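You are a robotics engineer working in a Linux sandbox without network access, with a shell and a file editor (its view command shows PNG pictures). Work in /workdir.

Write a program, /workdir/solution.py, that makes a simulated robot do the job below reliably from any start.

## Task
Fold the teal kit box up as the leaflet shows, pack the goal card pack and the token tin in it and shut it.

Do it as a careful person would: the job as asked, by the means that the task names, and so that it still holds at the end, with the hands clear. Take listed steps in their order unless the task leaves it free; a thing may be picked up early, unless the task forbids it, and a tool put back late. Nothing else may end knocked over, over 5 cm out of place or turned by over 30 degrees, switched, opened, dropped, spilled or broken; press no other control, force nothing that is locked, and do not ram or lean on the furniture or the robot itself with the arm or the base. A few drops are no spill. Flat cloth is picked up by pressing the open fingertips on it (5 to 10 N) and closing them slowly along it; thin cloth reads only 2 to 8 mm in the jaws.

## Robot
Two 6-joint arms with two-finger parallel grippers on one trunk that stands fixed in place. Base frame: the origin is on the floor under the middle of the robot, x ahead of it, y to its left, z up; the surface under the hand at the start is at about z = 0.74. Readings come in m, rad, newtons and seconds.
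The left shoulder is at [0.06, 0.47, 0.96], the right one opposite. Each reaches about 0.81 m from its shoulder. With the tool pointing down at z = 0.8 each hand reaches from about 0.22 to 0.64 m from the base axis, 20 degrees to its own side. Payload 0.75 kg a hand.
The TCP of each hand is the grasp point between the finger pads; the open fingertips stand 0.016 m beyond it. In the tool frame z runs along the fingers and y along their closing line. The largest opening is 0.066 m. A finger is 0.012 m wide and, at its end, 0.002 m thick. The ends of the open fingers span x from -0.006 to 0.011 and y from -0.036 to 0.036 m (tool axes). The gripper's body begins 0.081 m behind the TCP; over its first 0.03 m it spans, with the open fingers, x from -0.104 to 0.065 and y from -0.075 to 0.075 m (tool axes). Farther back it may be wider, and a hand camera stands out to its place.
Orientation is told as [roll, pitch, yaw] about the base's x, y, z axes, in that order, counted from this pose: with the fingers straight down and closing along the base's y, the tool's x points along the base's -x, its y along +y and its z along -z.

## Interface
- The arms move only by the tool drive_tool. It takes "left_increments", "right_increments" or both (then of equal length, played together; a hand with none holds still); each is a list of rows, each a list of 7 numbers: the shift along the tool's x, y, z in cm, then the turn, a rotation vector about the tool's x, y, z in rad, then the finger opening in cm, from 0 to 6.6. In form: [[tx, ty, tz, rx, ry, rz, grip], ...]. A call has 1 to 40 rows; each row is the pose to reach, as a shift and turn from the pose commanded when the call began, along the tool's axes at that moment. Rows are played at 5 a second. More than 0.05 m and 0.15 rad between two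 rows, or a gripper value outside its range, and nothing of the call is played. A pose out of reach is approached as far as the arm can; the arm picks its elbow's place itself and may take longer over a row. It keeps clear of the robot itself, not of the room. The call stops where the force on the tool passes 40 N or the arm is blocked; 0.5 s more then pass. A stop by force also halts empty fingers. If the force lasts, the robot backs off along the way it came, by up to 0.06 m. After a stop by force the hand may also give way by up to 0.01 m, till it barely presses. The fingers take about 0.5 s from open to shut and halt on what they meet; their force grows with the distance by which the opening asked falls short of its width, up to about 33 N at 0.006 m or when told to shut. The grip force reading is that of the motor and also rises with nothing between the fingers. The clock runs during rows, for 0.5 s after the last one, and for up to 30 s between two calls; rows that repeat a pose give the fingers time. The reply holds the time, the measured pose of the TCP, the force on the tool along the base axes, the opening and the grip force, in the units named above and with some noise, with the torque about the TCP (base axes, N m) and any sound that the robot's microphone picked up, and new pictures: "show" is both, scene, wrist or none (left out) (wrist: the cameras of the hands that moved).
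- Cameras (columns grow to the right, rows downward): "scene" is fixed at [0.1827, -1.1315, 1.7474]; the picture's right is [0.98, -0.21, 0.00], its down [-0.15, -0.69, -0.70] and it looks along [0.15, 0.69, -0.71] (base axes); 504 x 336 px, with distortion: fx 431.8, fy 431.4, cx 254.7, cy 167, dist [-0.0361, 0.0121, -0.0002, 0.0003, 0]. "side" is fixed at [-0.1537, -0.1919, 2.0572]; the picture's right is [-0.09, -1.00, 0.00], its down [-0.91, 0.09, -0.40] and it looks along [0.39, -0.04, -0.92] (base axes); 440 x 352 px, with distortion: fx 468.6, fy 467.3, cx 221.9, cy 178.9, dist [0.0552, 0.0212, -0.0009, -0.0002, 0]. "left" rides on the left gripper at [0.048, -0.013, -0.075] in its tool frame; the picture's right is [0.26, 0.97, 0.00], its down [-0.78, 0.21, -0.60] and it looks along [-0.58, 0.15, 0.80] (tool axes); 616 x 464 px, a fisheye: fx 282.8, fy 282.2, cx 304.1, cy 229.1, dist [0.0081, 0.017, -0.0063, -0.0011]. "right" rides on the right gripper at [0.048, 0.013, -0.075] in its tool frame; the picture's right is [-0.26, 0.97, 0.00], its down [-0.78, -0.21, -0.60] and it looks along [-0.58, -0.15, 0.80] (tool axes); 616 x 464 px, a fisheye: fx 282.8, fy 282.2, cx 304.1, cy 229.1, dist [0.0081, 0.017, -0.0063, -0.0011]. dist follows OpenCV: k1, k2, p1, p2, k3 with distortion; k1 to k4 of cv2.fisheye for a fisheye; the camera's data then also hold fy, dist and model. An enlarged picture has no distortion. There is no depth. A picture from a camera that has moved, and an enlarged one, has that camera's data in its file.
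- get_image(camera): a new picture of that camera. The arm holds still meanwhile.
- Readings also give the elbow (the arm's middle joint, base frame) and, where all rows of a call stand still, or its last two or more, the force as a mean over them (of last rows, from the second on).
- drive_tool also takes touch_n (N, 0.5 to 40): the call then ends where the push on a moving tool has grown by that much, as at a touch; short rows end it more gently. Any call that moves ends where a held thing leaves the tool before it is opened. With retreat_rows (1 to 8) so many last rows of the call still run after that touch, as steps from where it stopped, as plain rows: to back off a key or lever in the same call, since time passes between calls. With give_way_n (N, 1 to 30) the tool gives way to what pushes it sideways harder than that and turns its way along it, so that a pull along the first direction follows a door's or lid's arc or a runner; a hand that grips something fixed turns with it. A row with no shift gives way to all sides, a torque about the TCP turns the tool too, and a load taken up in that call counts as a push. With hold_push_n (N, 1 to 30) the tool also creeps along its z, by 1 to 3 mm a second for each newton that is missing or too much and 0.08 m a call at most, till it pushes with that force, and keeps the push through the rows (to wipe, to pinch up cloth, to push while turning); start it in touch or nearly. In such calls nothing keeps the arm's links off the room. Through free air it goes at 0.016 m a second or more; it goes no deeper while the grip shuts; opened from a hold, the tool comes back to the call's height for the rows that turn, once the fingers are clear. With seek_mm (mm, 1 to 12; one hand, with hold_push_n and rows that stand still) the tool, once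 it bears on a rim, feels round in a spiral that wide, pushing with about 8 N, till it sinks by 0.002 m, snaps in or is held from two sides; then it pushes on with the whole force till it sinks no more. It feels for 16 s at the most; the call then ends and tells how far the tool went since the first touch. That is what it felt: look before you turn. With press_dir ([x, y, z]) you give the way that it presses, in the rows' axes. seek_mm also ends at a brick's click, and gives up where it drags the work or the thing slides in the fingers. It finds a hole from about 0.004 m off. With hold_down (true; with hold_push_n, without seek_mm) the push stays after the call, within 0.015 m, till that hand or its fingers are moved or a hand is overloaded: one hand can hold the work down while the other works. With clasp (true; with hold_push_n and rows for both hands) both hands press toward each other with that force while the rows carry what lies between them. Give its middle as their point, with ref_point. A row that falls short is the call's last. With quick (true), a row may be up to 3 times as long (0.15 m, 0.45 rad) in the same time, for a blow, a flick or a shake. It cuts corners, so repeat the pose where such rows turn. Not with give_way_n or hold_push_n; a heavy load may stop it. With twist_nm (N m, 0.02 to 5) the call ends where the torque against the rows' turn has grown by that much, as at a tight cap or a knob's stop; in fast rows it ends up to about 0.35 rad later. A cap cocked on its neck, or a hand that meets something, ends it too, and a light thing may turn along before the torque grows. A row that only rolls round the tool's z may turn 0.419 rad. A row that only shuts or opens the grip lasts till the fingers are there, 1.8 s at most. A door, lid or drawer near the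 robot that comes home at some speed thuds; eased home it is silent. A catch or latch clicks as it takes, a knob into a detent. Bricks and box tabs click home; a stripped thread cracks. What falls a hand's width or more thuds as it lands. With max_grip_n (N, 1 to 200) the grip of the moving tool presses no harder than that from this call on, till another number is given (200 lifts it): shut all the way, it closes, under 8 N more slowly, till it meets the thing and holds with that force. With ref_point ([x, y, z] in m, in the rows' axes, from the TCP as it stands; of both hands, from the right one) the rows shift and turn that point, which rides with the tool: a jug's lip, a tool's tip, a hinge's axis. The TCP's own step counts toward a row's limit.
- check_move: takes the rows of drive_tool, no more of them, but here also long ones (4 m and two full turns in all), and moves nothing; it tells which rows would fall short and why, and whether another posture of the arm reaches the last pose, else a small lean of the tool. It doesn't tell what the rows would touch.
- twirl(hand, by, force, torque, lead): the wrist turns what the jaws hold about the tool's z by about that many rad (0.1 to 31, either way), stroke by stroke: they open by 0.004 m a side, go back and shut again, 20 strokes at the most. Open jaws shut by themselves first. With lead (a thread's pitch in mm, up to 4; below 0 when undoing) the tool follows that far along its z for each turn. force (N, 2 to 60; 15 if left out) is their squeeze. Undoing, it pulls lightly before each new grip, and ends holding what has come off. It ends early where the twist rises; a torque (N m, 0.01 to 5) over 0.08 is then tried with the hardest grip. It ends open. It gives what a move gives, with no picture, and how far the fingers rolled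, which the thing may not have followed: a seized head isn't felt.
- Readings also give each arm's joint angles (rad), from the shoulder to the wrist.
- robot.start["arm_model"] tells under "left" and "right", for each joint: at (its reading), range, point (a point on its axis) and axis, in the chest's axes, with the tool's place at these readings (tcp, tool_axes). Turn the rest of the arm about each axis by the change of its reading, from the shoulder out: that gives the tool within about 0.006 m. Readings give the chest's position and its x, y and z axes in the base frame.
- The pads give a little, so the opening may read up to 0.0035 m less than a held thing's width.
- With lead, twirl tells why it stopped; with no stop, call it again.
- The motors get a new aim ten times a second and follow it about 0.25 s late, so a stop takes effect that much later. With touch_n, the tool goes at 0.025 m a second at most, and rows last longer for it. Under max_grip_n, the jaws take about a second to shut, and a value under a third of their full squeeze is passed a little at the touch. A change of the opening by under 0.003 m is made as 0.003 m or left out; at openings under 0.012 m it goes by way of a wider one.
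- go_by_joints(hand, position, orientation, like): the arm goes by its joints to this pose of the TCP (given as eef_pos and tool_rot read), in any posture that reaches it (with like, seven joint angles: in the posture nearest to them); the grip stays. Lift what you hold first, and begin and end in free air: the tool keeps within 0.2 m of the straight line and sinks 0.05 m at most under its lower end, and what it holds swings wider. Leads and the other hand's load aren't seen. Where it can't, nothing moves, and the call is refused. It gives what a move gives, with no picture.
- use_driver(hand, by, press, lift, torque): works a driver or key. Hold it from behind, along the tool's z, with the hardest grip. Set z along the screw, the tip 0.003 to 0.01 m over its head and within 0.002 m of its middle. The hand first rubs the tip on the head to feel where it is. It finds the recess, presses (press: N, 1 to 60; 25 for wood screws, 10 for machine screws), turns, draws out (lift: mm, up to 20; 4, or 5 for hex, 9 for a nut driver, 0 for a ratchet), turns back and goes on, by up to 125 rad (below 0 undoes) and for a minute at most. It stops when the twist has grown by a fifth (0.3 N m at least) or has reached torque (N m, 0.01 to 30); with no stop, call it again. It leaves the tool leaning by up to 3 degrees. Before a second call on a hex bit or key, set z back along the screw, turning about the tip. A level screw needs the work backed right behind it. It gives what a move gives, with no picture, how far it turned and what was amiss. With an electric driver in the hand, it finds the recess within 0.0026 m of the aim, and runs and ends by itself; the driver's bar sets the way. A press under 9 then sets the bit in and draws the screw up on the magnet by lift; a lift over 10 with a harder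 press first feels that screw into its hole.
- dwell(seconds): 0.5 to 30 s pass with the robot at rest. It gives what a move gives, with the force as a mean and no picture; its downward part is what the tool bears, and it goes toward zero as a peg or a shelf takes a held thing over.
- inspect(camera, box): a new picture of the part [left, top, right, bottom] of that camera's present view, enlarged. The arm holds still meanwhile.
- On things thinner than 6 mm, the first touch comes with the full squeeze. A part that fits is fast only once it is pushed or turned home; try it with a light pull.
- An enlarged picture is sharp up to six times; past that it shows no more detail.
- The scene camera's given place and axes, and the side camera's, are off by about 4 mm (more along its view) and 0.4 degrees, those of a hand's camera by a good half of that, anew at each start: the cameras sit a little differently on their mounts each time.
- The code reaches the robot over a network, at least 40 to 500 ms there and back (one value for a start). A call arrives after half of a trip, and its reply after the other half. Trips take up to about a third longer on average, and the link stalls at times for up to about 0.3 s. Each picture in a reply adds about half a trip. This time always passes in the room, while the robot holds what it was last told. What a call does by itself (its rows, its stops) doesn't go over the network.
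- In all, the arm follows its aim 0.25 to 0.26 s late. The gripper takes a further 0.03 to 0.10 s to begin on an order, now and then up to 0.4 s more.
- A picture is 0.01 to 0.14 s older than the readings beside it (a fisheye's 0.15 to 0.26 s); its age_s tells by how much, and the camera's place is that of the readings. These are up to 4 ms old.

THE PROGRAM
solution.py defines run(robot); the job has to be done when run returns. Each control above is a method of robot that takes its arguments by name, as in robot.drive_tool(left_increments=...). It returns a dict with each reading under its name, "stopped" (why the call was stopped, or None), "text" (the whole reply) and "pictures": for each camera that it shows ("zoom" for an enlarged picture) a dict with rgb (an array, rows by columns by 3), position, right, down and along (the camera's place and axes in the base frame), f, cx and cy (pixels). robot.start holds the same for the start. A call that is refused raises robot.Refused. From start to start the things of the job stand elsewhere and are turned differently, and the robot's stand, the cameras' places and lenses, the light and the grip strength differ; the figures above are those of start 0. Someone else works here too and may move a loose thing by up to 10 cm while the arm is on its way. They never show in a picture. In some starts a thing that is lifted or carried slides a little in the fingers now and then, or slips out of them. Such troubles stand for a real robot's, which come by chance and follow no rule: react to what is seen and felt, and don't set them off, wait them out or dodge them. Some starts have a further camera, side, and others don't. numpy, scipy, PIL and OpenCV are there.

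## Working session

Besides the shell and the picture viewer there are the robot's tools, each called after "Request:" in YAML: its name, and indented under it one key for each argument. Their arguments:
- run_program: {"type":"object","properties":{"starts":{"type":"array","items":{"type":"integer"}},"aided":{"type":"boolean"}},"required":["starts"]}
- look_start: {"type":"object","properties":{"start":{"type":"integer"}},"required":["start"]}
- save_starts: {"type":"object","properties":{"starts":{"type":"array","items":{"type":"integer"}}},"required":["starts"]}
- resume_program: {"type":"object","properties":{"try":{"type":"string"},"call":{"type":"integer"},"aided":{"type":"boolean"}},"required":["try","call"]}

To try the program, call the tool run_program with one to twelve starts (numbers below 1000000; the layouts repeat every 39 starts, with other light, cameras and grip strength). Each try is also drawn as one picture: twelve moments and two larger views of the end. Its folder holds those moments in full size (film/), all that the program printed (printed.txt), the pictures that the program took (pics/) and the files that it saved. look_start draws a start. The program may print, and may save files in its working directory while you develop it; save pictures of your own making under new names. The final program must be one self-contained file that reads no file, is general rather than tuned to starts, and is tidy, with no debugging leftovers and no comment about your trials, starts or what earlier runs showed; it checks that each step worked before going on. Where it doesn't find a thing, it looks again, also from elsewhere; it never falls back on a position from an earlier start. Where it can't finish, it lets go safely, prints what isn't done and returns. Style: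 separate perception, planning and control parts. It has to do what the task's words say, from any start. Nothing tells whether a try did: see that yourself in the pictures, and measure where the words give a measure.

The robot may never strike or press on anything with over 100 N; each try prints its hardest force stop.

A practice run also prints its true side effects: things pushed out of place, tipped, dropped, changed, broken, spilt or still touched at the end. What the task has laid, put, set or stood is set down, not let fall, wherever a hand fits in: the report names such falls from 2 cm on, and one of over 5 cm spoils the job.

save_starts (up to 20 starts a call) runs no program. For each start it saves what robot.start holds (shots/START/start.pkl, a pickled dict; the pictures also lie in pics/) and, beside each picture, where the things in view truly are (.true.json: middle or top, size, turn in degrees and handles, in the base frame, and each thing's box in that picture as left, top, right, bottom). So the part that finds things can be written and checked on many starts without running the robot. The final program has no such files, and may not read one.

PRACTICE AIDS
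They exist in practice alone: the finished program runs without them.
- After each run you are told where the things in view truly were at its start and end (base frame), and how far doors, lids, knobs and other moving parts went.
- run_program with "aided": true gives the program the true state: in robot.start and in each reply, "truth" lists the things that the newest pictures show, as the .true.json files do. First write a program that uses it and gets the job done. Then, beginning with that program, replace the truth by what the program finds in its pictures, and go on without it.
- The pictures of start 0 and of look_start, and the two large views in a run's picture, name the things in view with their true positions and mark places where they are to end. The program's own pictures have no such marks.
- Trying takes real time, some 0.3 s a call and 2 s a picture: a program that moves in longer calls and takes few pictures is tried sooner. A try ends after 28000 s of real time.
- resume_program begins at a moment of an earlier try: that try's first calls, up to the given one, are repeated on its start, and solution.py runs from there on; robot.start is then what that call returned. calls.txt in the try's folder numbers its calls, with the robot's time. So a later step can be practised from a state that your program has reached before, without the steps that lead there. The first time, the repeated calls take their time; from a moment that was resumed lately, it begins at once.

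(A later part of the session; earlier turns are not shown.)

```bash
cd /workdir && cat src/33_stages.py src/50_control.py
```

```text
class Stage(namedtuple("Stage", "name step supports goals peak clicks needs", defaults=(None, 0, ()))):
    """A fold: its moves, the points of the box that need table under them, and (least, aim, most) for hinges.

    The first of the goals is the hinge that the step bends up to the peak angle, if it has one.
    Some folds are also heard to click home, and some need earlier folds to be still in place.
    """

    @property
    def hinge(self):
        return next(iter(self.goals), None)

    def act(self, hands, more=0):
        if self.peak is None:
            return self.step(hands)
        return self.step(hands, peak=min(self.peak + more, 22.5 + 1.5 * self.goals[self.hinge][2], 185))

    def expected(self, box):
        return box.folded({hinge: aim for hinge, (_, aim, _) in self.goals.items()}).settled()

    def done(self, box, slack=0):
        """Whether the goals are met; bending a crease again can't make up for too much."""
        return all(least - slack <= box[hinge] and (self.peak or box[hinge] <= most + slack)
                   for hinge, (least, _, most) in self.goals.items())


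PASSING = 172.0     # how far from the box's middle a hand passes the raised lid


def reach_in(hands):
    """Stands for packing when the box's place is chosen: both hands reach the floor, and one can pass the lid."""
    for u in (-38, 27):
        hands.approach(**{hand: Way((u, 0, 8), attitude(), TIP, OPEN) for hand in HANDS})
    for v in (20, 150):
        hands.approach(left=Way((PASSING, v, 60), attitude(-90), TIP, OPEN))


def make_stages():
    """The folds in the leaflet's order. Creases of the lid can only be bent while the back wall lies flat."""
    floor, tipped = [(84, 80), (-84, 80)], [(0, 165), (80, 120), (-80, 120)]
    stages = [Stage("crease the lid", crease_lid, [(-55, 115), (0, 150)], {"lid": (17, 24, 45)}, 72)]
    stages += [Stage(f"raise the {name} side", partial(fold_side, s=s), tipped, {name + " side": (74, 82, 98)}, 158)
               for s, name in SIDE_NAME.items()]
    for f, goal, peak in ((1, (82, 88, 105), 165), (-1, (70, 81, 95), 155)):
        stages += [Stage(f"turn in the {name} {END_NAME[f]} ear", partial(fold_ear, s=s, f=f), [(40, 105), (-40, 105)],
                         {f"{name} {END_NAME[f]} ear": goal}, peak) for s, name in SIDE_NAME.items()]
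    stages += [
        Stage("crease the inner wall", crease_inner_wall, tipped, {"inner wall": (35, 54, 130)}),
        Stage("lock the front wall", lock_front, tipped,
              {"front wall": (80, 89, 98), "wall top": (55, 88, 110), "inner wall": (70, 92, 125)},
              clicks=2, needs=FRONT_EARS)]
    stages += [Stage(f"turn in the {SIDE_NAME[s]} wing", partial(fold_wing, s=s), [(80, 235), (-80, 235)],
                     {SIDE_NAME[s] + " wing": (85, 91, 115)}, 172) for s in (-1, 1)]
    return stages + [
        Stage("turn in the flap", fold_flap, [(70, 250), (-70, 250)], {"flap": (48, 60, 80)}, 113, needs=WINGS),
        Stage("raise the back wall", raise_back_wall, floor, {"back wall": (28, 43, 95)},
              needs=(*BACK_EARS, *WINGS, "flap")),
        Stage("pack the box", reach_in, floor, {}),
        Stage("shut the lid", shut_lid, floor, {"back wall": (80, 87, 98), "lid": (89, 94, 105)})]


STAGES = make_stages()


# ======================================================================================
# Planning: the hands' moves for shifting things
# ======================================================================================

GRIP_FORCE, DRAG_WEIGHT = 10.0, 17.0
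HOVER = 75.0


class Hold(namedtuple("Hold", "hand way grips")):
    """How a hand takes something, in that thing's own frame: between the fingers, or pressing on it."""

    def kind(self, work):
        return work.name, self.hand, self.grips, *self.way.at[:2]


def fingertip(pitch):
    return TIP if pitch == 0 else HEEL if pitch > 0 else TOE


def pinches_on_side(s):
    """Ways to pinch a side; that also sets it upright."""
    return [[Hold(hand, Way(vec(s * FLOOR_U, 0, 18), attitude(heading, pitch), TIP, 56), True)]
            for hand in HANDS for heading in (-90, 90) for pitch in (-20, 0, 20)]


def holds_on_box(box):
    """Ways to take the box: one hand pinches a side that stands, or else both press on the ends of flat walls."""
    def pressing(hand, v, postures):
        return [Hold(hand, Way(vec(u, v, 2), attitude(*angles), fingertip(angles[1]), SHUT), False)
                for u in (-72, 72) for angles in postures]

    holds = [hold for s, name in SIDE_NAME.items() if box[name + " side"] > 58 for hold in pinches_on_side(s)]
    return holds or list(product(pressing(LEFT, 93, [(-90, 22, 0), (-90, 35, 0), (0, 0, -15), (0, -15, -15), (0, 20, -15)]),
                                 pressing(RIGHT, -93, [(90, 22, 0), (90, 35, 0), (0, 0, 20), (0, -15, 20), (0, 20, 20)])))


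def holds_on_top(thing):
    """Ways to press both fingertips on a thing's top; they slip if the hand leans farther."""
    return [Hold(hand, Way((thing.base + THING_HEIGHT - 1) * UP, attitude(heading, pitch), HEEL, 30), False)
            for hand in HANDS for heading in ([0] if thing.round else range(0, 180, 30)) for pitch in (15, 35)]


def grips_on(thing):
    """Ways to take a thing between the fingers."""
    def way(pitch):
        return Way((thing.base + 3 + 6 * abs(sin(pitch)) + 5 * cos(pitch)) * UP, attitude(90, pitch), (3, 0, 11), OPEN)

    return [Hold(hand, way(pitch), True) for hand in HANDS for pitch in (-15, 0, 15, 28, 40, 50)]


def hover(hold):
    return hold.way._replace(at=hold.way.at + HOVER * UP - (*(HOVER / 2 * hold.way.axes[:2, 2]), 0), grip=OPEN)


def between_places(first, last, step=10.0):
    count = int(max(length(last[:2] - first[:2]), 1.5 * abs(last[2] - first[2])) / step) + 2
    return np.linspace(first, last, count)


def ridden(work, hold, place, **changes):
    """The waypoint that takes the held work to a place."""
    moved = work.moved(place)
    return Way(work.to_own(moved.to_base(hold.way.at)), work.axes.T @ moved.axes @ hold.way.axes, **changes)


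def dragging(work, hold, place):
    """The force with which a hand that presses on the work takes it toward a place."""
    friction = 0.33 if isinstance(work, Box) else 0.22
    return (not hold.grips) * DRAG_WEIGHT * (friction * capped((ridden(work, hold, place).at - hold.way.at) / 10, 1) - UP)


def slide(hands, holds, place):
    """Press on the work, and slide it over the table to a place."""
    work = hands.work
    holds = {hold.hand: hold for hold in holds}
    pushes = {hand: dragging(work, hold, place) for hand, hold in holds.items()}
    ends = {hand: ridden(work, hold, place, force=pushes[hand]) for hand, hold in holds.items()}
    hands.move(**{hand: [Way(grip=hold.way.grip), Way(hold.way.at + 50 * UP, hold.way.axes), *press_on(hold.way.at, DRAG_WEIGHT)]
                  for hand, hold in holds.items()})
    hands.move(**{hand: [ridden(work, hold, p, force=pushes[hand]) for p in between_places(work.place, place)] + [Way()]
                  for hand, hold in holds.items()})
    for _ in range(3):
        if max(length((ends[hand].at - hands.tip(hand))[:2]) for hand in holds) > 4:
            pushes = {hand: pushes[hand] + capped(hands.missing(hand) * (1, 1, 0), 1.5) for hand in holds}
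            hands.move(**{hand: [Way(force=pushes[hand], rows=2)] for hand in holds})
    hands.move(**{hand: [Way(force=-DRAG_WEIGHT * UP), *lift_off(ends[hand].at, HOVER)] for hand in holds})


def tow(hands, hold, place):
    """Pinch a side of the box and draw the box to a place."""
    work, hand, at = hands.work, hold.hand, hold.way.at
    end, back = ridden(work, hold, place), -hold.way.axes[:, 2]
    hands.go(hand, Way(at + 50 * back, hold.way.axes, grip=hold.way.grip), Way(at + 30 * back, rows=2), Way(at, step=8), Way())
    hands.go(hand, Way(grip=SHUT, rows=5), max_grip_n=2 * GRIP_FORCE)
    ways = [ridden(work, hold, p) for p in between_places(work.place, place)]
    hands.go(hand, *[way._replace(at=way.at + 3 * UP) for way in ways], Way(), end, Way(grip=hold.way.grip, rows=5),
             Way(end.at - 40 * end.axes[:, 2], step=10), Way(end.at + HOVER * UP), max_grip_n=200)


def transfer(hands, hold, route, base):
    """Grip the work, carry it along a route of (x, y, yaw, height) and set it down on a surface at height base."""
    work, hand, at = hands.work, hold.hand, hold.way.at

    def carried_to(place, height, step, slack=0):
        way = ridden(work, hold, place, step=step)
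        return way._replace(at=way.at + (height - work.base) * UP + slack)

    hands.go(hand, Way(at + 50 * UP, hold.way.axes), Way(at + 24 * UP, step=12, rows=3), Way(rows=2))
    hands.go(hand, Way(at + 0.8 * (hands.aim(hand) - hands.tip(hand)), step=6), Way(rows=2))
    hands.go(hand, Way(grip=SHUT, rows=6), max_grip_n=GRIP_FORCE)
    if abs(hands.width(hand) + 1.5 - 2 * work.half[0]) > 5:
        hands.go(hand, Way(grip=OPEN, rows=3), Way(at + HOVER * UP, step=12), max_grip_n=200)
        raise Trouble(f"the fingers missed the {work.name}")
    hands.holding = hand
    place = route[-1, :3]
    slack = hands.tip(hand) - at
    hands.go(hand, *[carried_to(row[:3], row[3], 14) for row in route], carried_to(place, route[-1, 3] - 6, 2), Way(rows=2))
    slack = work.axes.T @ work.moved(place).axes @ slack + 0.8 * (hands.aim(hand) - hands.tip(hand))
    hands.go(hand, carried_to(place, base + 8, 8, slack), carried_to(place, base - 2, 2, slack), Way(rows=2))
    hands.holding = None
    hands.go(hand, Way(grip=min(2 * work.half[0] + 9, OPEN), rows=4), carried_to(place, base + 25, 5, slack),
             carried_to(place, base + HOVER, 14), max_grip_n=200)
# ======================================================================================
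# Control
# ======================================================================================

STIFFNESS = 1300 * np.array([43, 265, 227, 10.4, 37, 10.4])    # N mm per rad
SAG = np.array([0, 0.04, 0.032, 0.12, 0.15, 0]) / 1000         # rad per mm of the hand's lever
READING_SIGNS = {LEFT: np.ones(6), RIGHT: vec(-1, 1, 1, -1, 1, -1)}
FRICTION = np.array([0.0017, 0.002, 0.0075, 0.003, 0.003, 0.003])
MOST_ROWS, MOST_SHORT = 40, (0.012, 0.04)                      # of one call; m and rad


def point_jacobian(hand, joints, point):
    """How a point of the tool moves with each joint."""
    tcp, axes, pivots, directions = forward(hand, joints)
    return np.cross(directions, tcp + axes @ point - pivots).T


class Arm:
    """Turns true poses into commands that allow for the soft, rubbing joints."""

    def __init__(self, calibration):
        self.hand, self.calibration = calibration.hand, calibration
        self.command = self.joints = self.anchor = self.sliding = None

    def restart(self, tcp, axes):
        self.command = Pose(tcp, axes, OPEN, np.zeros(3), TIP)
        self.joints = self.anchor = inverse(self.hand, tcp, axes)
        self.sliding = np.zeros(6)

    def resting(self, tcp, axes):
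        """The command under which the arm stays at a pose that is read."""
        joints = inverse(self.hand, tcp, axes)
        return Pose(*forward(self.hand, joints - SAG * self.lever(joints))[:2], OPEN, np.zeros(3), np.zeros(3))

    def lever(self, joints):
        """The lever of the hand's weight about each joint."""
        return -point_jacobian(self.hand, joints, vec(0, 0, -120))[2]

    def joints_at(self, pose):
        joints = self.calibration.readings(pose.tcp, pose.axes)
        if (np.abs(joints - JOINT_RANGE.mean(1)) > np.ptp(JOINT_RANGE, axis=1) / 2 - 0.01).any() \
                or length(self.calibration.tool(joints)[0] - pose.tcp) > 1:
            raise Trouble(f"a pose is out of the {self.hand} arm's reach")
        return joints

    def arch(self, goal):
        """Joint angles on the way to a pose; the shoulder keeps the hand up till it is nearly there."""
        path = np.linspace(self.joints, self.joints_at(goal), 41)
        tcps = np.array([forward(self.hand, joints)[0] for joints in path])
        first, last, shares = tcps[0, 2], tcps[-1, 2], np.linspace(0, 1, len(path))
        heights = first + (last - first) * shares ** 4 if first > last else last + (first - last) * (1 - shares) ** 4
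        path[:, 1] -= np.maximum(heights - tcps[:, 2], 0) / length((tcps - SHOULDER[self.hand])[:, :2])
        return path

    def commands(self, path):
        """The poses to command, beginning with the last one, so that the hand goes through the true ones."""
        commands = [self.command]
        for pose in path:
            self.joints = joints = self.joints_at(pose)
            moved = np.abs(joints - self.anchor) > 0.002
            self.sliding = np.where(moved, np.sign(joints - self.anchor), self.sliding)
            self.anchor = np.where(moved, joints, self.anchor)
            lever = self.lever(joints)
            friction = FRICTION + vec(0, 2.8e-5 * abs(lever[1]), 0, 0, 0, 0)
            load = pose.force @ point_jacobian(self.hand, joints, pose.point) / STIFFNESS
            tcp, axes = forward(self.hand, joints - SAG * lever + friction * self.sliding + load)[:2]
            commands.append(pose._replace(tcp=tcp, axes=axes, point=np.zeros(3)))
        self.command = commands[-1]
        return commands


def increment(first, pose):
    """A row of drive_tool."""
    row = *((pose.tcp - first.tcp) @ first.axes / 10), *rotation_vector(first.axes.T @ pose.axes), pose.grip / 10
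    return [float(value) for value in row[:6]] + [float(np.clip(row[6], 0, OPEN / 10))]


def row_size(first, second):
    """A step's size as a share of the longest row."""
    return max(length(second.tcp - first.tcp) / 48, length(rotation_vector(first.axes.T @ second.axes)) / 0.145)


class Hands(Mover):
    """Plays moves on the robot."""

    def __init__(self, robot, calibrations, on_arrival):
        super().__init__()
        self.robot, self.reply, self.holding, self.on_arrival = robot, robot.start, None, on_arrival
        self.arms = {hand: Arm(calibrations[hand]) for hand in HANDS}
        self.unsure = False     # whether a row has fallen short, so that the robot's command isn't known exactly

    def call(self, control, **arguments):
        self.reply = control(**arguments)
        self.clicks += str(self.reply.get("heard")).count("click")

    def reset(self, hand):
        """Go by joints to where the hand is, so that the robot's command is known."""
        tcp, axes = tool_pose(self.reply, hand)
        joints, arm = inverse(hand, tcp, axes), self.arms[hand]
        self.call(self.robot.go_by_joints, hand=hand, position=(tcp / 1000).tolist(),
                  orientation=Rotation.from_matrix(axes @ TOOL_DOWN).as_euler("xyz").tolist(),
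                  like=np.insert(joints * READING_SIGNS[hand], 2, 0).tolist())
        arm.restart(tcp, axes)
        self.pose[hand] = Pose(*arm.calibration.tool(joints), self.width(hand), np.zeros(3), TIP)

    def nudge(self, shifts, **options):
        """Shift hands by (base frame vector, opening), from wherever the robot has them."""
        count = int(max(length(shift) for shift, _ in shifts.values()) / 8) + 3
        rows = {hand + "_increments": [[*(shift @ tool_pose(self.reply, hand)[1] * share / 10).tolist(), 0, 0, 0, grip / 10]
                                       for share in np.linspace(0, 1, count)] for hand, (shift, grip) in shifts.items()}
        self.call(self.robot.drive_tool, **rows, **options)

    def back_off(self):
        """After a move that went wrong: set down what is held, let go, and get the hands up into free air."""
        self.call(self.robot.dwell, seconds=0.5)
        if self.holding and self.width(self.holding) > 40:
            height = tool_pose(self.reply, self.holding)[0][2] - TABLE
            self.nudge({self.holding: (-height * UP, SHUT)}, touch_n=8)
        self.holding, self.unsure = None, False
        grips = {hand: float(min(self.width(hand) + 12, OPEN)) for hand in HANDS}
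        self.nudge({hand: (8 * UP, grips[hand]) for hand in HANDS}, max_grip_n=200)
        for back, up in ((35, 10), (10, 70)):
            low = [hand for hand in HANDS if tool_pose(self.reply, hand)[0][2] < TABLE + 150]
            if low:
                self.nudge({hand: (up * UP - back * tool_pose(self.reply, hand)[1][:, 2], grips[hand]) for hand in low})
        for _ in range(ATTEMPTS):
            try:
                for hand in HANDS:
                    self.reset(hand)
                return
            except self.robot.Refused:
                self.nudge({LEFT: (vec(10, 40, 25), grips[LEFT]), RIGHT: (vec(10, -40, 25), grips[RIGHT])})
        raise Trouble("the arms are stuck")

    def recalibrated(self):
        for hand, arm in self.arms.items():
            tcp, axes = arm.calibration.tool(arm.joints)
            self.pose[hand] = self.pose[hand]._replace(tcp=tcp, axes=axes)

    def play(self, paths, **options):
        count = max(map(len, paths.values()))
        for hand, path in paths.items():
            path += path[-1:] * (count - len(path))
            for pose in path:
                self.arms[hand].joints_at(pose)
        commands = {hand: self.arms[hand].commands(path) for hand, path in paths.items()}
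        self.pose.update({hand: path[-1] for hand, path in paths.items()})
        self.send_all(commands, **options)

    def send_all(self, commands, **options):
        while commands:
            commands = self.send(commands, options)

    def send(self, commands, options):
        """Make one call; the first commands are those that the robot has. Returns what is left to send."""
        steps = [list(zip(poses, poses[1:])) for poses in commands.values()]
        parts = [1 + int(max(row_size(*step) for step in together)) for together in zip(*steps)]
        commands = {hand: poses[:1] + [self.between(a, b, (k + 1) / n) for a, b, n in zip(poses, poses[1:], parts)
                                       for k in range(n)] for hand, poses in commands.items()}
        rows = {hand + "_increments": [increment(poses[0], pose) for pose in poses[1:MOST_ROWS + 1]]
                for hand, poses in commands.items()}
        last = sum(parts) <= MOST_ROWS
        try:
            self.call(self.robot.drive_tool, **rows, **{k: v for k, v in options.items() if last or k != "show"})
        except self.robot.Refused as refusal:
            raise Stopped(str(refusal)) from refusal
        stop = self.reply["stopped"] or ""
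        if "left the tool" in stop and not self.holding:
            # A panel has come away from the fingers, as it may; the robot now holds both hands where they are.
            row = min(int(re.search(r"row (\d+)", stop)[1]), sum(parts))
            self.send_all({hand: [arm.resting(*tool_pose(self.reply, hand)),
                                  commands[hand][row] if hand in commands else arm.command]
                           for hand, arm in self.arms.items()})
            return {hand: poses[row:] for hand, poses in commands.items() if poses[row + 1:]}
        shortfalls = np.array(re.findall(r"short by ([\d.]+) m and ([\d.]+) rad", self.reply["text"]), float).reshape(-1, 2)
        if stop or (shortfalls > MOST_SHORT).any():
            raise Stopped(stop or "the robot could not follow a move")
        self.unsure |= "out of reach" in self.reply["text"]
        return {} if last else {hand: poses[MOST_ROWS:] for hand, poses in commands.items()}

    def travel(self, rest=0, **ways):
        """Go through free air by the joints, staying high on the way; options of drive_tool may come along."""
        if self.unsure:
            self.back_off()
        options = {key: ways.pop(key) for key in list(ways) if key not in HANDS}
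        goals = {hand: self.goal(self.pose[hand], way) for hand, way in ways.items()}
        arches = {hand: self.arms[hand].arch(goal) for hand, goal in goals.items()}
        sizes = []
        for hand, arch in arches.items():
            poses = [self.arms[hand].calibration.tool(joints) for joints in arch]
            sizes.append([max(length(b - a) / 28, length(rotation_vector(axes_a.T @ axes_b)) / 0.115, 1e-4)
                          for (a, axes_a), (b, axes_b) in zip(poses, poses[1:])])
        covered = np.r_[0, np.cumsum(np.max(sizes, 0))]
        count = int(covered[-1]) + 1
        marks = covered[-1] * np.r_[np.arange(1, count) / count, 1 - 0.3 / count, np.ones(1 + rest)]
        self.play({hand: [Pose(*self.arms[hand].calibration.tool(joints), *goals[hand][2:])
                          for joints in np.transpose([np.interp(marks, covered, joint) for joint in arch.T])]
                   for hand, arch in arches.items()}, **options)

    def approach(self, **ways):
        """Go to where a step begins, and have the cameras check what lies below."""
        self.travel(rest=1, show="wrist", **ways)
        self.on_arrival([(hand, self.reply["pictures"][hand]) for hand in ways])

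    def width(self, hand):
        return 1000 * self.reply[hand + "_width"]

    def load(self, hand):
        return length(vec(*self.reply[hand + "_force"]))

    def tip(self, hand):
        """Where the hand's working point has got to, in the box frame."""
        tcp, axes = self.arms[hand].calibration.tool(inverse(hand, *tool_pose(self.reply, hand)))
        return self.work.to_own(tcp + axes @ self.pose[hand].point)

    def missing(self, hand):
        """The force that would bring the working point to its aim, in box axes."""
        jacobian = point_jacobian(hand, self.arms[hand].joints, self.pose[hand].point)
        compliance = jacobian / STIFFNESS @ jacobian.T + 0.3 * np.eye(3)
        return np.linalg.solve(compliance, self.work.axes @ (self.aim(hand) - self.tip(hand))) @ self.work.axes
```

```bash
cd /workdir && cat src/60_job.py tools/debug.py
```

```text
# ======================================================================================
# The job
# ======================================================================================

class Job:
    """Keeps what is known of the scene and works through the stages, looking after each."""

    def __init__(self, robot):
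        self.calibrations = {hand: Calibration(hand, robot.start) for hand in HANDS}
        self.hands = Hands(robot, self.calibrations, self.check_box)
        self.box, self.room, self.planner = Box(), None, None
        self.things = {thing.name: thing for thing in (PACK, TIN)}
        self.finished, self.doubted = 0, None

    def attempt(self, action, *arguments):
        """Run an action; if it goes wrong, get the hands clear. Tells whether it ran through."""
        try:
            action(*arguments)
            return True
        except Trouble as trouble:
            print(f"Trying again: {trouble}")
            self.hands.back_off()
            return False

    # ---- looking

    def photograph(self, *viewpoints):
        """Take a picture with each hand from each pair of waypoints."""
        pictures = []
        for ways in viewpoints:
            self.hands.work = GROUND
            if not any(self.attempt(partial(self.hands.travel, rest=2, show="wrist", **ways)) for _ in range(ATTEMPTS)):
                raise Trouble("the hands can't get to where they look from")
            pictures += [(hand, self.hands.reply["pictures"][hand]) for hand in ways]
        return pictures

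    def views(self, pictures):
        return [View(picture, self.calibrations[hand]) for hand, picture in pictures]

    def survey(self):
        """Find the blank, calibrate the arms on it, and find the room and the things."""
        for hand in HANDS:
            self.hands.reset(hand)
        for aside_by in (0, 0, 120, -120):
            middle = Box((340, aside_by, 0))
            pictures = self.photograph(lookouts(middle))
            self.box = locate_box(self.views(pictures), middle, 240, 90)
            pictures += self.photograph(*[lookouts(self.box, shift, angles) for shift, angles in SURVEY])
            self.box, agreeing = calibrate(pictures, self.calibrations, self.box)
            self.hands.recalibrated()
            if agreeing > 0.75:
                break
            for calibration in self.calibrations.values():
                calibration.errors = np.zeros_like(calibration.errors)
            self.hands.recalibrated()
        else:
            raise Trouble("the flat box isn't seen clearly")
        for hand, calibration in self.calibrations.items():
            calibration.wood = wood_colour(self.views(pair for pair in pictures if pair[0] == hand), self.box)
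        views = self.views(pictures)
        self.room = find_room(views, self.box)
        self.planner = Planner(self.room)
        self.find_things(views, list(self.things))

    def look(self, guess, loose=()):
        """Measure the box again, and the things as far as they are in view. Returns the views."""
        before, riding = self.box, [thing for thing in self.things.values() if self.packed(thing)]
        for outward in (0, 0, 60, 120):
            views = self.views(self.photograph(nodding(guess, -9, outward), nodding(guess, 9, outward)))
            self.box = track_box(views, guess, loose)
            if teal_share(views, self.box) < 0.65:
                guess = locate_box(views, guess, 240, 90)
            elif length(self.box.place[:2] - guess.place[:2]) > 70:
                guess = self.box
            else:
                break
        else:
            raise Trouble("the box isn't found")
        self.things.update({thing.name: thing.riding(before, self.box) for thing in riding})
        if not self.box.shut():
            for name, thing in self.things.items():
                self.things[name] = find_thing(views, thing, self.box, self.room) or thing
        return views

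    def confirm(self, work, seen_in_place):
        """Break off if something isn't seen in its place, unless a look has just found it there after such a doubt."""
        doubted, self.doubted = self.doubted, None
        if not seen_in_place and (doubted is None or length(doubted - work.place[:2]) > 10):
            self.doubted = work.place[:2]
            raise Trouble(f"the {work.name} may have moved")

    def check_box(self, pictures):
        """Make sure from close above that the box is still in its place."""
        views = self.views(pictures)
        found = locate_box(views, self.box, 108, 14, 2)
        self.confirm(self.box, length(found.place[:2] - self.box.place[:2]) < 15
                     or teal_share(views, found) < teal_share(views, self.box) + 0.1)

    def find_things(self, views, names):
        """Find things, if need be from more and more places."""
        viewpoints = [(-22, 0), (-22, 110), (-9, 220), (12, 60), (12, 170), (-35, 50)]
        for name in names:
            while not (found := find_thing(views, self.things[name], self.box, self.room)):
                if not viewpoints:
                    raise Trouble(f"the {name} isn't found")
                views = views[-2:] + self.views(self.photograph(nodding(self.box, *viewpoints.pop(0))))
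            self.things[name] = found

    def packed(self, thing):
        u, v = np.abs(self.box.to_own(thing.outline())).max(0)[:2]
        return self.box.rolled() and u < 74 and v < 58

    def loose_things(self):
        return [thing for thing in self.things.values() if not self.packed(thing)]

    def others(self, thing):
        return [other for other in self.things.values() if other.name != thing.name]

    # ---- shifting the box and the things

    def hovering(self, work, holds):
        """Waypoints for the hands above their holds; an idle hand keeps out of the way."""
        self.hands.work = work
        return {hand: aside(self.box, hand, work) for hand in HANDS} | {hold.hand: hover(hold) for hold in holds}

    def slide_box(self, place, options=None):
        holds, place = self.planner.box_move(options or holds_on_box(self.box), self.box, place, self.loose_things())

        def action():
            self.hands.approach(**self.hovering(self.box, holds))
            if holds[0].grips:
                tow(self.hands, holds[0], place)
            else:
                slide(self.hands, holds, place)

        before = self.box
        self.look(self.box.moved(place) if self.attempt(action) else self.box)
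        self.planner.learn(holds, before, self.box, place)

    def shift_thing(self, shift):
        """Carry out a planned shift, after a close look at the thing from above."""
        thing, hold = shift.thing, shift.hold

        def action():
            self.hands.travel(rest=2, show="wrist", **self.hovering(thing, [hold]))
            views = self.views([(hold.hand, self.hands.reply["pictures"][hold.hand])])
            seen = find_thing(views, thing, self.box, self.room, 30)
            in_place = seen and length(seen.place[:2] - thing.place[:2]) < 20
            self.confirm(thing, in_place)
            seen = seen if in_place else thing
            turn = 0 if thing.round else wrap(seen.place[2] - thing.place[2], 180)
            self.hands.work = seen = seen.moved((*seen.place[:2], thing.place[2] + turn))
            if hold.grips:
                route = self.planner.route(seen.place, shift.place, self.box, self.others(thing))
                transfer(self.hands, hold, route, shift.base)
            else:
                slide(self.hands, [hold], shift.place)

        self.attempt(action)
        self.find_things(self.look(self.box), [thing.name])
        self.planner.learn([hold], thing, self.things[thing.name], shift.place)

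    def make_room(self, stages):
        """Shift things and the box till the first of the stages can be done."""
        planner = self.planner
        for _ in range(2 * ATTEMPTS):
            things = self.loose_things()
            if planner.margin(stages[0], self.box.place, things) >= ENOUGH:
                return
            thing = planner.in_the_way(stages, self.box, things)
            shift = thing and planner.shift(thing, planner.parking(stages, self.box, thing), self.box, self.others(thing))
            if shift and shift.matters():
                self.shift_thing(shift)
                continue
            place = planner.station(stages, self.box, things)
            if planner.suits(stages[0], self.box.place, things) or (np.abs(place - self.box.place) < (4, 4, 2)).all():
                break
            self.slide_box(place)
        if planner.margin(stages[0], self.box.place, self.loose_things()) <= HOPELESS:
            raise Trouble(f"there is no room to {stages[0].name}")

    # ---- the stages

    def prepare(self, stages):
        """Make good the folds that the first of the stages needs, and get the box into place for it."""
        stage = stages[0]
        for earlier in STAGES:
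            if earlier.hinge in stage.needs and self.box[stage.hinge] < 20 and not earlier.done(self.box, 3):
                self.fold([earlier, *stages])
        self.make_room(stages)
        if stage.step is lock_front and not self.box.rolled():
            # Where the sides lean out, their ears stick up and block the inner wall.
            for s in SIDE_NAME:
                self.slide_box(self.box.place.copy(), pinches_on_side(s))

    def fold(self, stages):
        """Do the first of the stages till it is seen to be done, bending further if it springs back too far."""
        stage, more, clicks = stages[0], 0, self.hands.clicks
        for tries in range(1, ATTEMPTS + 2):
            self.prepare(stages)
            self.hands.work = self.box
            ran = self.attempt(stage.act, self.hands, more)
            self.look(stage.expected(self.box), stage.goals)
            if stage.done(self.box, 2 * max(tries - 2, 0)) and (self.hands.clicks >= clicks + stage.clicks or tries >= 3):
                return
            aim, angle = stage.goals[stage.hinge][1], self.box[stage.hinge]
            if ran and angle > aim - 22:
                more += np.clip((aim - angle) / 0.7, 0, 20)
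        raise Trouble(f"could not {stage.name}")

    def toward_berth(self, thing):
        """The next shift that packing a thing needs: into the box, to a spot where it is easier to take, or of
        what lies in its way in the box."""
        planner = self.planner
        target, gap = planner.berth(thing, self.box, self.others(thing))
        if gap < 3:
            thing, = self.others(thing)
            target, _ = planner.berth(thing, self.box, [])
        scene = target, self.box, self.others(thing)
        shift = planner.packing(thing, *scene)
        if not shift or shift.score < 0:
            nearer = planner.shift(thing, planner.staging(thing, *scene), *scene[1:])
            return nearer if nearer and nearer.matters() else shift
        return shift

    def pack(self, stages):
        for _ in range(5 * ATTEMPTS):
            if not self.loose_things():
                return
            self.make_room(stages)
            shift = next(filter(None, map(self.toward_berth, self.loose_things())), None)
            if not shift:
                break
            self.shift_thing(shift)
        raise Trouble("could not pack the box")

    def work(self):
        if not self.planner:
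            self.survey()
        while self.finished < len(STAGES):
            stages = STAGES[self.finished:]
            (self.fold if stages[0].goals else self.pack)(stages)
            self.planner.failures.clear()
            self.finished += 1


def run(robot):
    job = Job(robot)
    try:
        job.work()
        print("The box is folded, packed and shut.")
    except (Trouble, robot.Refused) as trouble:
        print(f"Giving up: {trouble}. Not done: {', '.join(stage.name for stage in STAGES[job.finished:])}.")
        with suppress(Trouble, robot.Refused):
            job.hands.back_off()
exec(open('/workdir/tools/lib.py').read())
import copy,traceback,types
OPT=dict(truth_angles=False,stop=99,verbose=(),resume=None,first=None)
SHORT={'front wall':'fw','wall top':'wt','inner wall':'iw','back wall':'bw','lid':'lid','flap':'flap','far side':'Fs','near side':'Ns','far front ear':'Ffe','near front ear':'Nfe','far back ear':'Fbe','near back ear':'Nbe','far wing':'Fw','near wing':'Nw'}
def tname(h): return 'teal kit box '+h.replace('far','right').replace('near','left').replace('wing','lid wing').replace('flap','lid flap')
I=lambda a: ' '.join('%d'%round(x) for x in a)
class Spy:
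    def __init__(s,r): s.r=r; s.start=r.start; s.Refused=r.Refused; s.T={}; s.age={}; s.n=0; s.t=r.start['t']; s.note(r.start)
    def note(s,r):
        s.t=r.get('t',s.t)
        for t in r.get('truth',[]): s.T[t['name']]=t; s.age[t['name']]=s.t
        for l in r.get('text','').split('\n'):
            if 'out of reach' in l: print('   !',s.t,l[:170])
        odd=[k for k in r if not k.startswith(('left','right','chest')) and k not in('stopped','text','t','pictures','truth','heard','arm_model','taken','stops so far','head pan, tilt')]
        if odd and s.n: print('   keys',s.t,[(k[:60],str(r[k])[:60]) for k in odd])
        if r.get('heard'): print('   heard',s.t,str(r['heard'])[:80])
        return r
    def __getattr__(s,k):
        def f(**a): s.n+=1; return s.note(getattr(s.r,k)(**a))
        return f
    def angle(s,h,fresh=3): n=tname(h); return s.T[n]['now'] if n in s.T and s.t-s.age[n]<fresh else None
    def angles(s,hs,fresh=3): return ' '.join('%s=%s'%(SHORT[h],'?' if s.angle(h,fresh) is None else round(s.angle(h,fresh))) for h in hs)
    def box(s): b=s.T.get('teal kit box'); return '(%s z%d t%d)'%(I(place_of(b)),b['centre'][2]*1000-741,b['tilt']) if b else ''
_photograph,_look,_fold,_slide_box,_shift,_survey,_play,_track,_pack=Job.photograph,Job.look,Job.fold,Job.slide_box,Job.shift_thing,Job.survey,Hands.play,track_box,Job.pack
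LOG=[]; PICS=[]
def photograph(s,*ways): P=_photograph(s,*ways); PICS.extend(P); return P
def track_box(views,guess,loose=(),*a,**k):
    R=JOB.hands.robot; true={h:R.angle(h,6) for h in HINGES}
    LOG.append(dict(t=R.t,pics=PICS[-len(views):],guess=guess.state.copy(),loose=list(loose),true=true,T=copy.deepcopy(R.T),before=JOB.box.state.copy())); del PICS[:-8]
    b=_track(views,guess,loose,*a,**k)
    bad=['%s=%d/%d'%(SHORT[h],b[h],true[h]) if true[h] is not None else '%s=%d'%(SHORT[h],b[h]) for h in HINGES if h in loose or (true[h] is not None and h not in b.held() and (abs(true[h]-b[h])>7.5 or abs(true[h]-guess[h])>9))]
    print('  %.0f see (%s) moved (%s) true%s'%(R.t,I(b.place),I(b.place-guess.place),R.box()),*bad,'s%d'%(100*teal_share(views,b)))
    if OPT['truth_angles']:
        b=b.folded({h:guess[h] if a is None else a for h,a in true.items()}); b=fit_box(views,b,np.r_[20,20,8,np.full(len(HINGES),.3)],(6,4,3,2)).box
    return b
_check=Job.check_box
def check_box(s,pictures):
    V=s.views(pictures); f=locate_box(V,s.box,108,14,2); a,b,d=teal_share(V,s.box),teal_share(V,f),length(f.place[:2]-s.box.place[:2])
    HOV.append((s.finished,s.box.state.copy(),[s.hands.robot.t],a,b,d,[teal_share(V,s.box.moved(s.box.place+(40*cos(k),40*sin(k),0))) for k in(0,90,180,270)]))
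    if b-a>.05: print('  hover %d>%d d%d'%(100*a,100*b,d))
    _check(s,pictures)
Job.check_box=check_box; HOV=[]
def mark(s,name):
    R=s.hands.robot; st=dict(box=s.box.state.copy(),room=tuple(s.room),things={n:(t.place,t.base) for n,t in s.things.items()},finished=s.finished,
        cal={h:vars(c) for h,c in s.calibrations.items()},arms={h:{k:tuple(v) if k=='command' else v for k,v in vars(a).items() if k!='calibration'} for h,a in s.hands.arms.items()},pose={h:tuple(p) for h,p in s.hands.pose.items()},extra={k:getattr(s,k) for k in getattr(s,'KEEP',())})
    MARKS[round(R.t,2)]=(name,copy.deepcopy(st)); save()
def save(all=False): pickle.dump(MARKS,open('marks.pkl','wb')); all and pickle.dump(HOV,open('hov.pkl','wb')); all and pickle.dump((LOG,{h:vars(c) for h,c in JOB.calibrations.items()}),open('looks.pkl','wb'))
def restore(s,st):
    s.box=Box(st['box']); s.room=Room(*st['room']); s.finished=st['finished']; s.planner=Planner(s.room); vars(s).update(st['extra'])
    for n,(p,b) in st['things'].items(): s.things[n]=s.things[n].moved(p,b)
    for h in HANDS: vars(s.calibrations[h]).update(st['cal'][h]); vars(s.hands.arms[h]).update(st['arms'][h]); s.hands.pose[h]=Pose(*st['pose'][h]); a=s.hands.arms[h]; a.command=Pose(*a.command[:2],OPEN,np.zeros(3),TIP)
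class Enough(Exception): pass
def once(job):
    st=STAGES[job.finished]; job.hands.work=job.box; OPT['verbose']=(job.finished,); job.attempt(st.act,job.hands,0); job.look(st.expected(job.box),st.goals)
def staged(f):
    def g(s,stages):
        mark(s,'%d %s'%(s.finished,stages[0].name))
        if s.finished>=OPT['stop']: raise Enough
        print('%d %s'%(s.finished,stages[0].name)); f(s,stages)
    return g
_act=Stage.act
def act(s,hands,more=0):
    if isinstance(hands,Hands): mark(JOB,'%d act'%JOB.finished); print('  act m%d more %d'%(JOB.planner.margin(s,JOB.box.place,JOB.loose_things()),more)); hands.verbose=list(dict.fromkeys(list(s.goals)+OPT.get('watch',[]))) if JOB.finished in OPT['verbose'] else None
    try: return _act(s,hands,more)
    finally: hands.verbose=None
def play(s,paths,**o):
    v=getattr(s,'verbose',None)
    try: _play(s,paths,**o)
    finally:
        R=s.robot; TR.write('%d %.1f %s '%(R.n,R.t,next((f.name for f in traceback.extract_stack()[::-1] if f.name not in('play','move','go','travel','approach','g','<lambda>')),''))+' '.join('%s(%s)e(%s)f(%s)w%d F(%s)g%d'%(h[0],I(s.aim(h)),I(s.tip(h)-s.aim(h)),I(s.pose[h].force@s.work.axes),s.width(h),I(vec(*s.reply[h+'_force'])@s.work.axes),s.reply[h+'_finger_force']) for h in paths)+(' STOP '+s.reply['stopped'][:32] if s.reply.get('stopped') else '')+'\n')
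        if v:
            R=s.robot; R.get_image(camera=OPT.get('camera',RIGHT)); b=R.T.get('teal kit box')
            print('    %.1f'%R.t,*['%s(%s)e(%s)f(%s)w%d'%(h[0],I(s.aim(h)),I(s.tip(h)-s.aim(h)),I(s.pose[h].force@s.work.axes),s.width(h))+OPT.get('forces',0)*(' F(%s)g%d'%(I(vec(*s.reply[h+'_force'])@s.work.axes),s.reply[h+'_finger_force'])) for h in paths],R.angles(v,.1),R.box())
def slide_box(s,place,*a): print('  slide to (%s)'%I(place)); _slide_box(s,place,*a)
def loud(f,key):
    def g(hands,*a,**k):
        hands.verbose=OPT.get('watch',['lid']) if key in OPT['verbose'] and isinstance(hands,Hands) else None
        try: return f(hands,*a,**k)
        finally: hands.verbose=None
    return g
slide,transfer,tow=loud(slide,'slide'),loud(transfer,'transfer'),loud(tow,'tow')
def shift_thing(s,x):
    mark(s,'%d shift'%s.finished); print('  %s %s %s p%d (%s)>(%s) m%d'%(x.thing.name,x.hold.hand,'grip' if x.hold.grips else 'press',tilt(x.hold),I(x.thing.place),I(x.place),x.score)); _shift(s,x)
    t=s.things[x.thing.name]; T=s.hands.robot.T.get(t.name); print('   now (%s) own (%s)'%(I(t.place),I(s.box.to_own(t.origin))),'true (%s) z%d'%(I(place_of(T)),T['centre'][2]*1000-749) if T else '')
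def survey(s): _survey(s); print('%.0f room'%s.hands.robot.t,I(s.room),'box',I(s.box.place),s.hands.robot.box(),*['(%s)'%I(t.place) for t in s.things.values()])
Job.photograph,Job.fold,Job.pack,Job.slide_box,Job.shift_thing,Job.survey,Hands.play,Stage.act=photograph,staged(_fold),staged(_pack),slide_box,shift_thing,survey,play,act
def debug(robot,**opt):
    global JOB,MARKS,TR
    TR=open('trace.txt','w',buffering=1)
    OPT.update(opt); sys.stdout=open('out.txt','w',buffering=1); R=Spy(robot); MARKS={}; t0=time.time()
    if R.t>1:
        import glob; here=np.r_[tuple(tool_pose(R.start,h)[0] for h in HANDS)]
        Ms=[pickle.load(open(f,'rb')) for r in OPT['resume'].split() for f in glob.glob('/workdir/runs/%s*/marks.pkl'%r)]
        off=lambda M,t: abs(t-R.t)+length(np.r_[tuple(M[t][1]['pose'][h][0] for h in HANDS)]-here)/200
        M,k=min(((M,t) for M in Ms for t in M),key=lambda p:off(*p)); assert abs(k-R.t)<.6,(k,R.t)
        R.start=dict(R.start,pictures=start(0)['pictures']); JOB=Job(R); restore(JOB,M[k][1]); MARKS={t:v for t,v in M.items() if t<=k}
    else: JOB=Job(R)
    try: (OPT['first'] or Job.work)(JOB); print('DONE')
    except Enough: pass
    except Exception as e: print('EXC',repr(e)[:300],[(f.name,f.lineno) for f in traceback.extract_tb(e.__traceback__)][1:])
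    save(True); print('t %.0f wall %.0f cpu %.0f calls %d'%(R.t,time.time()-t0,time.process_time(),R.n))
```

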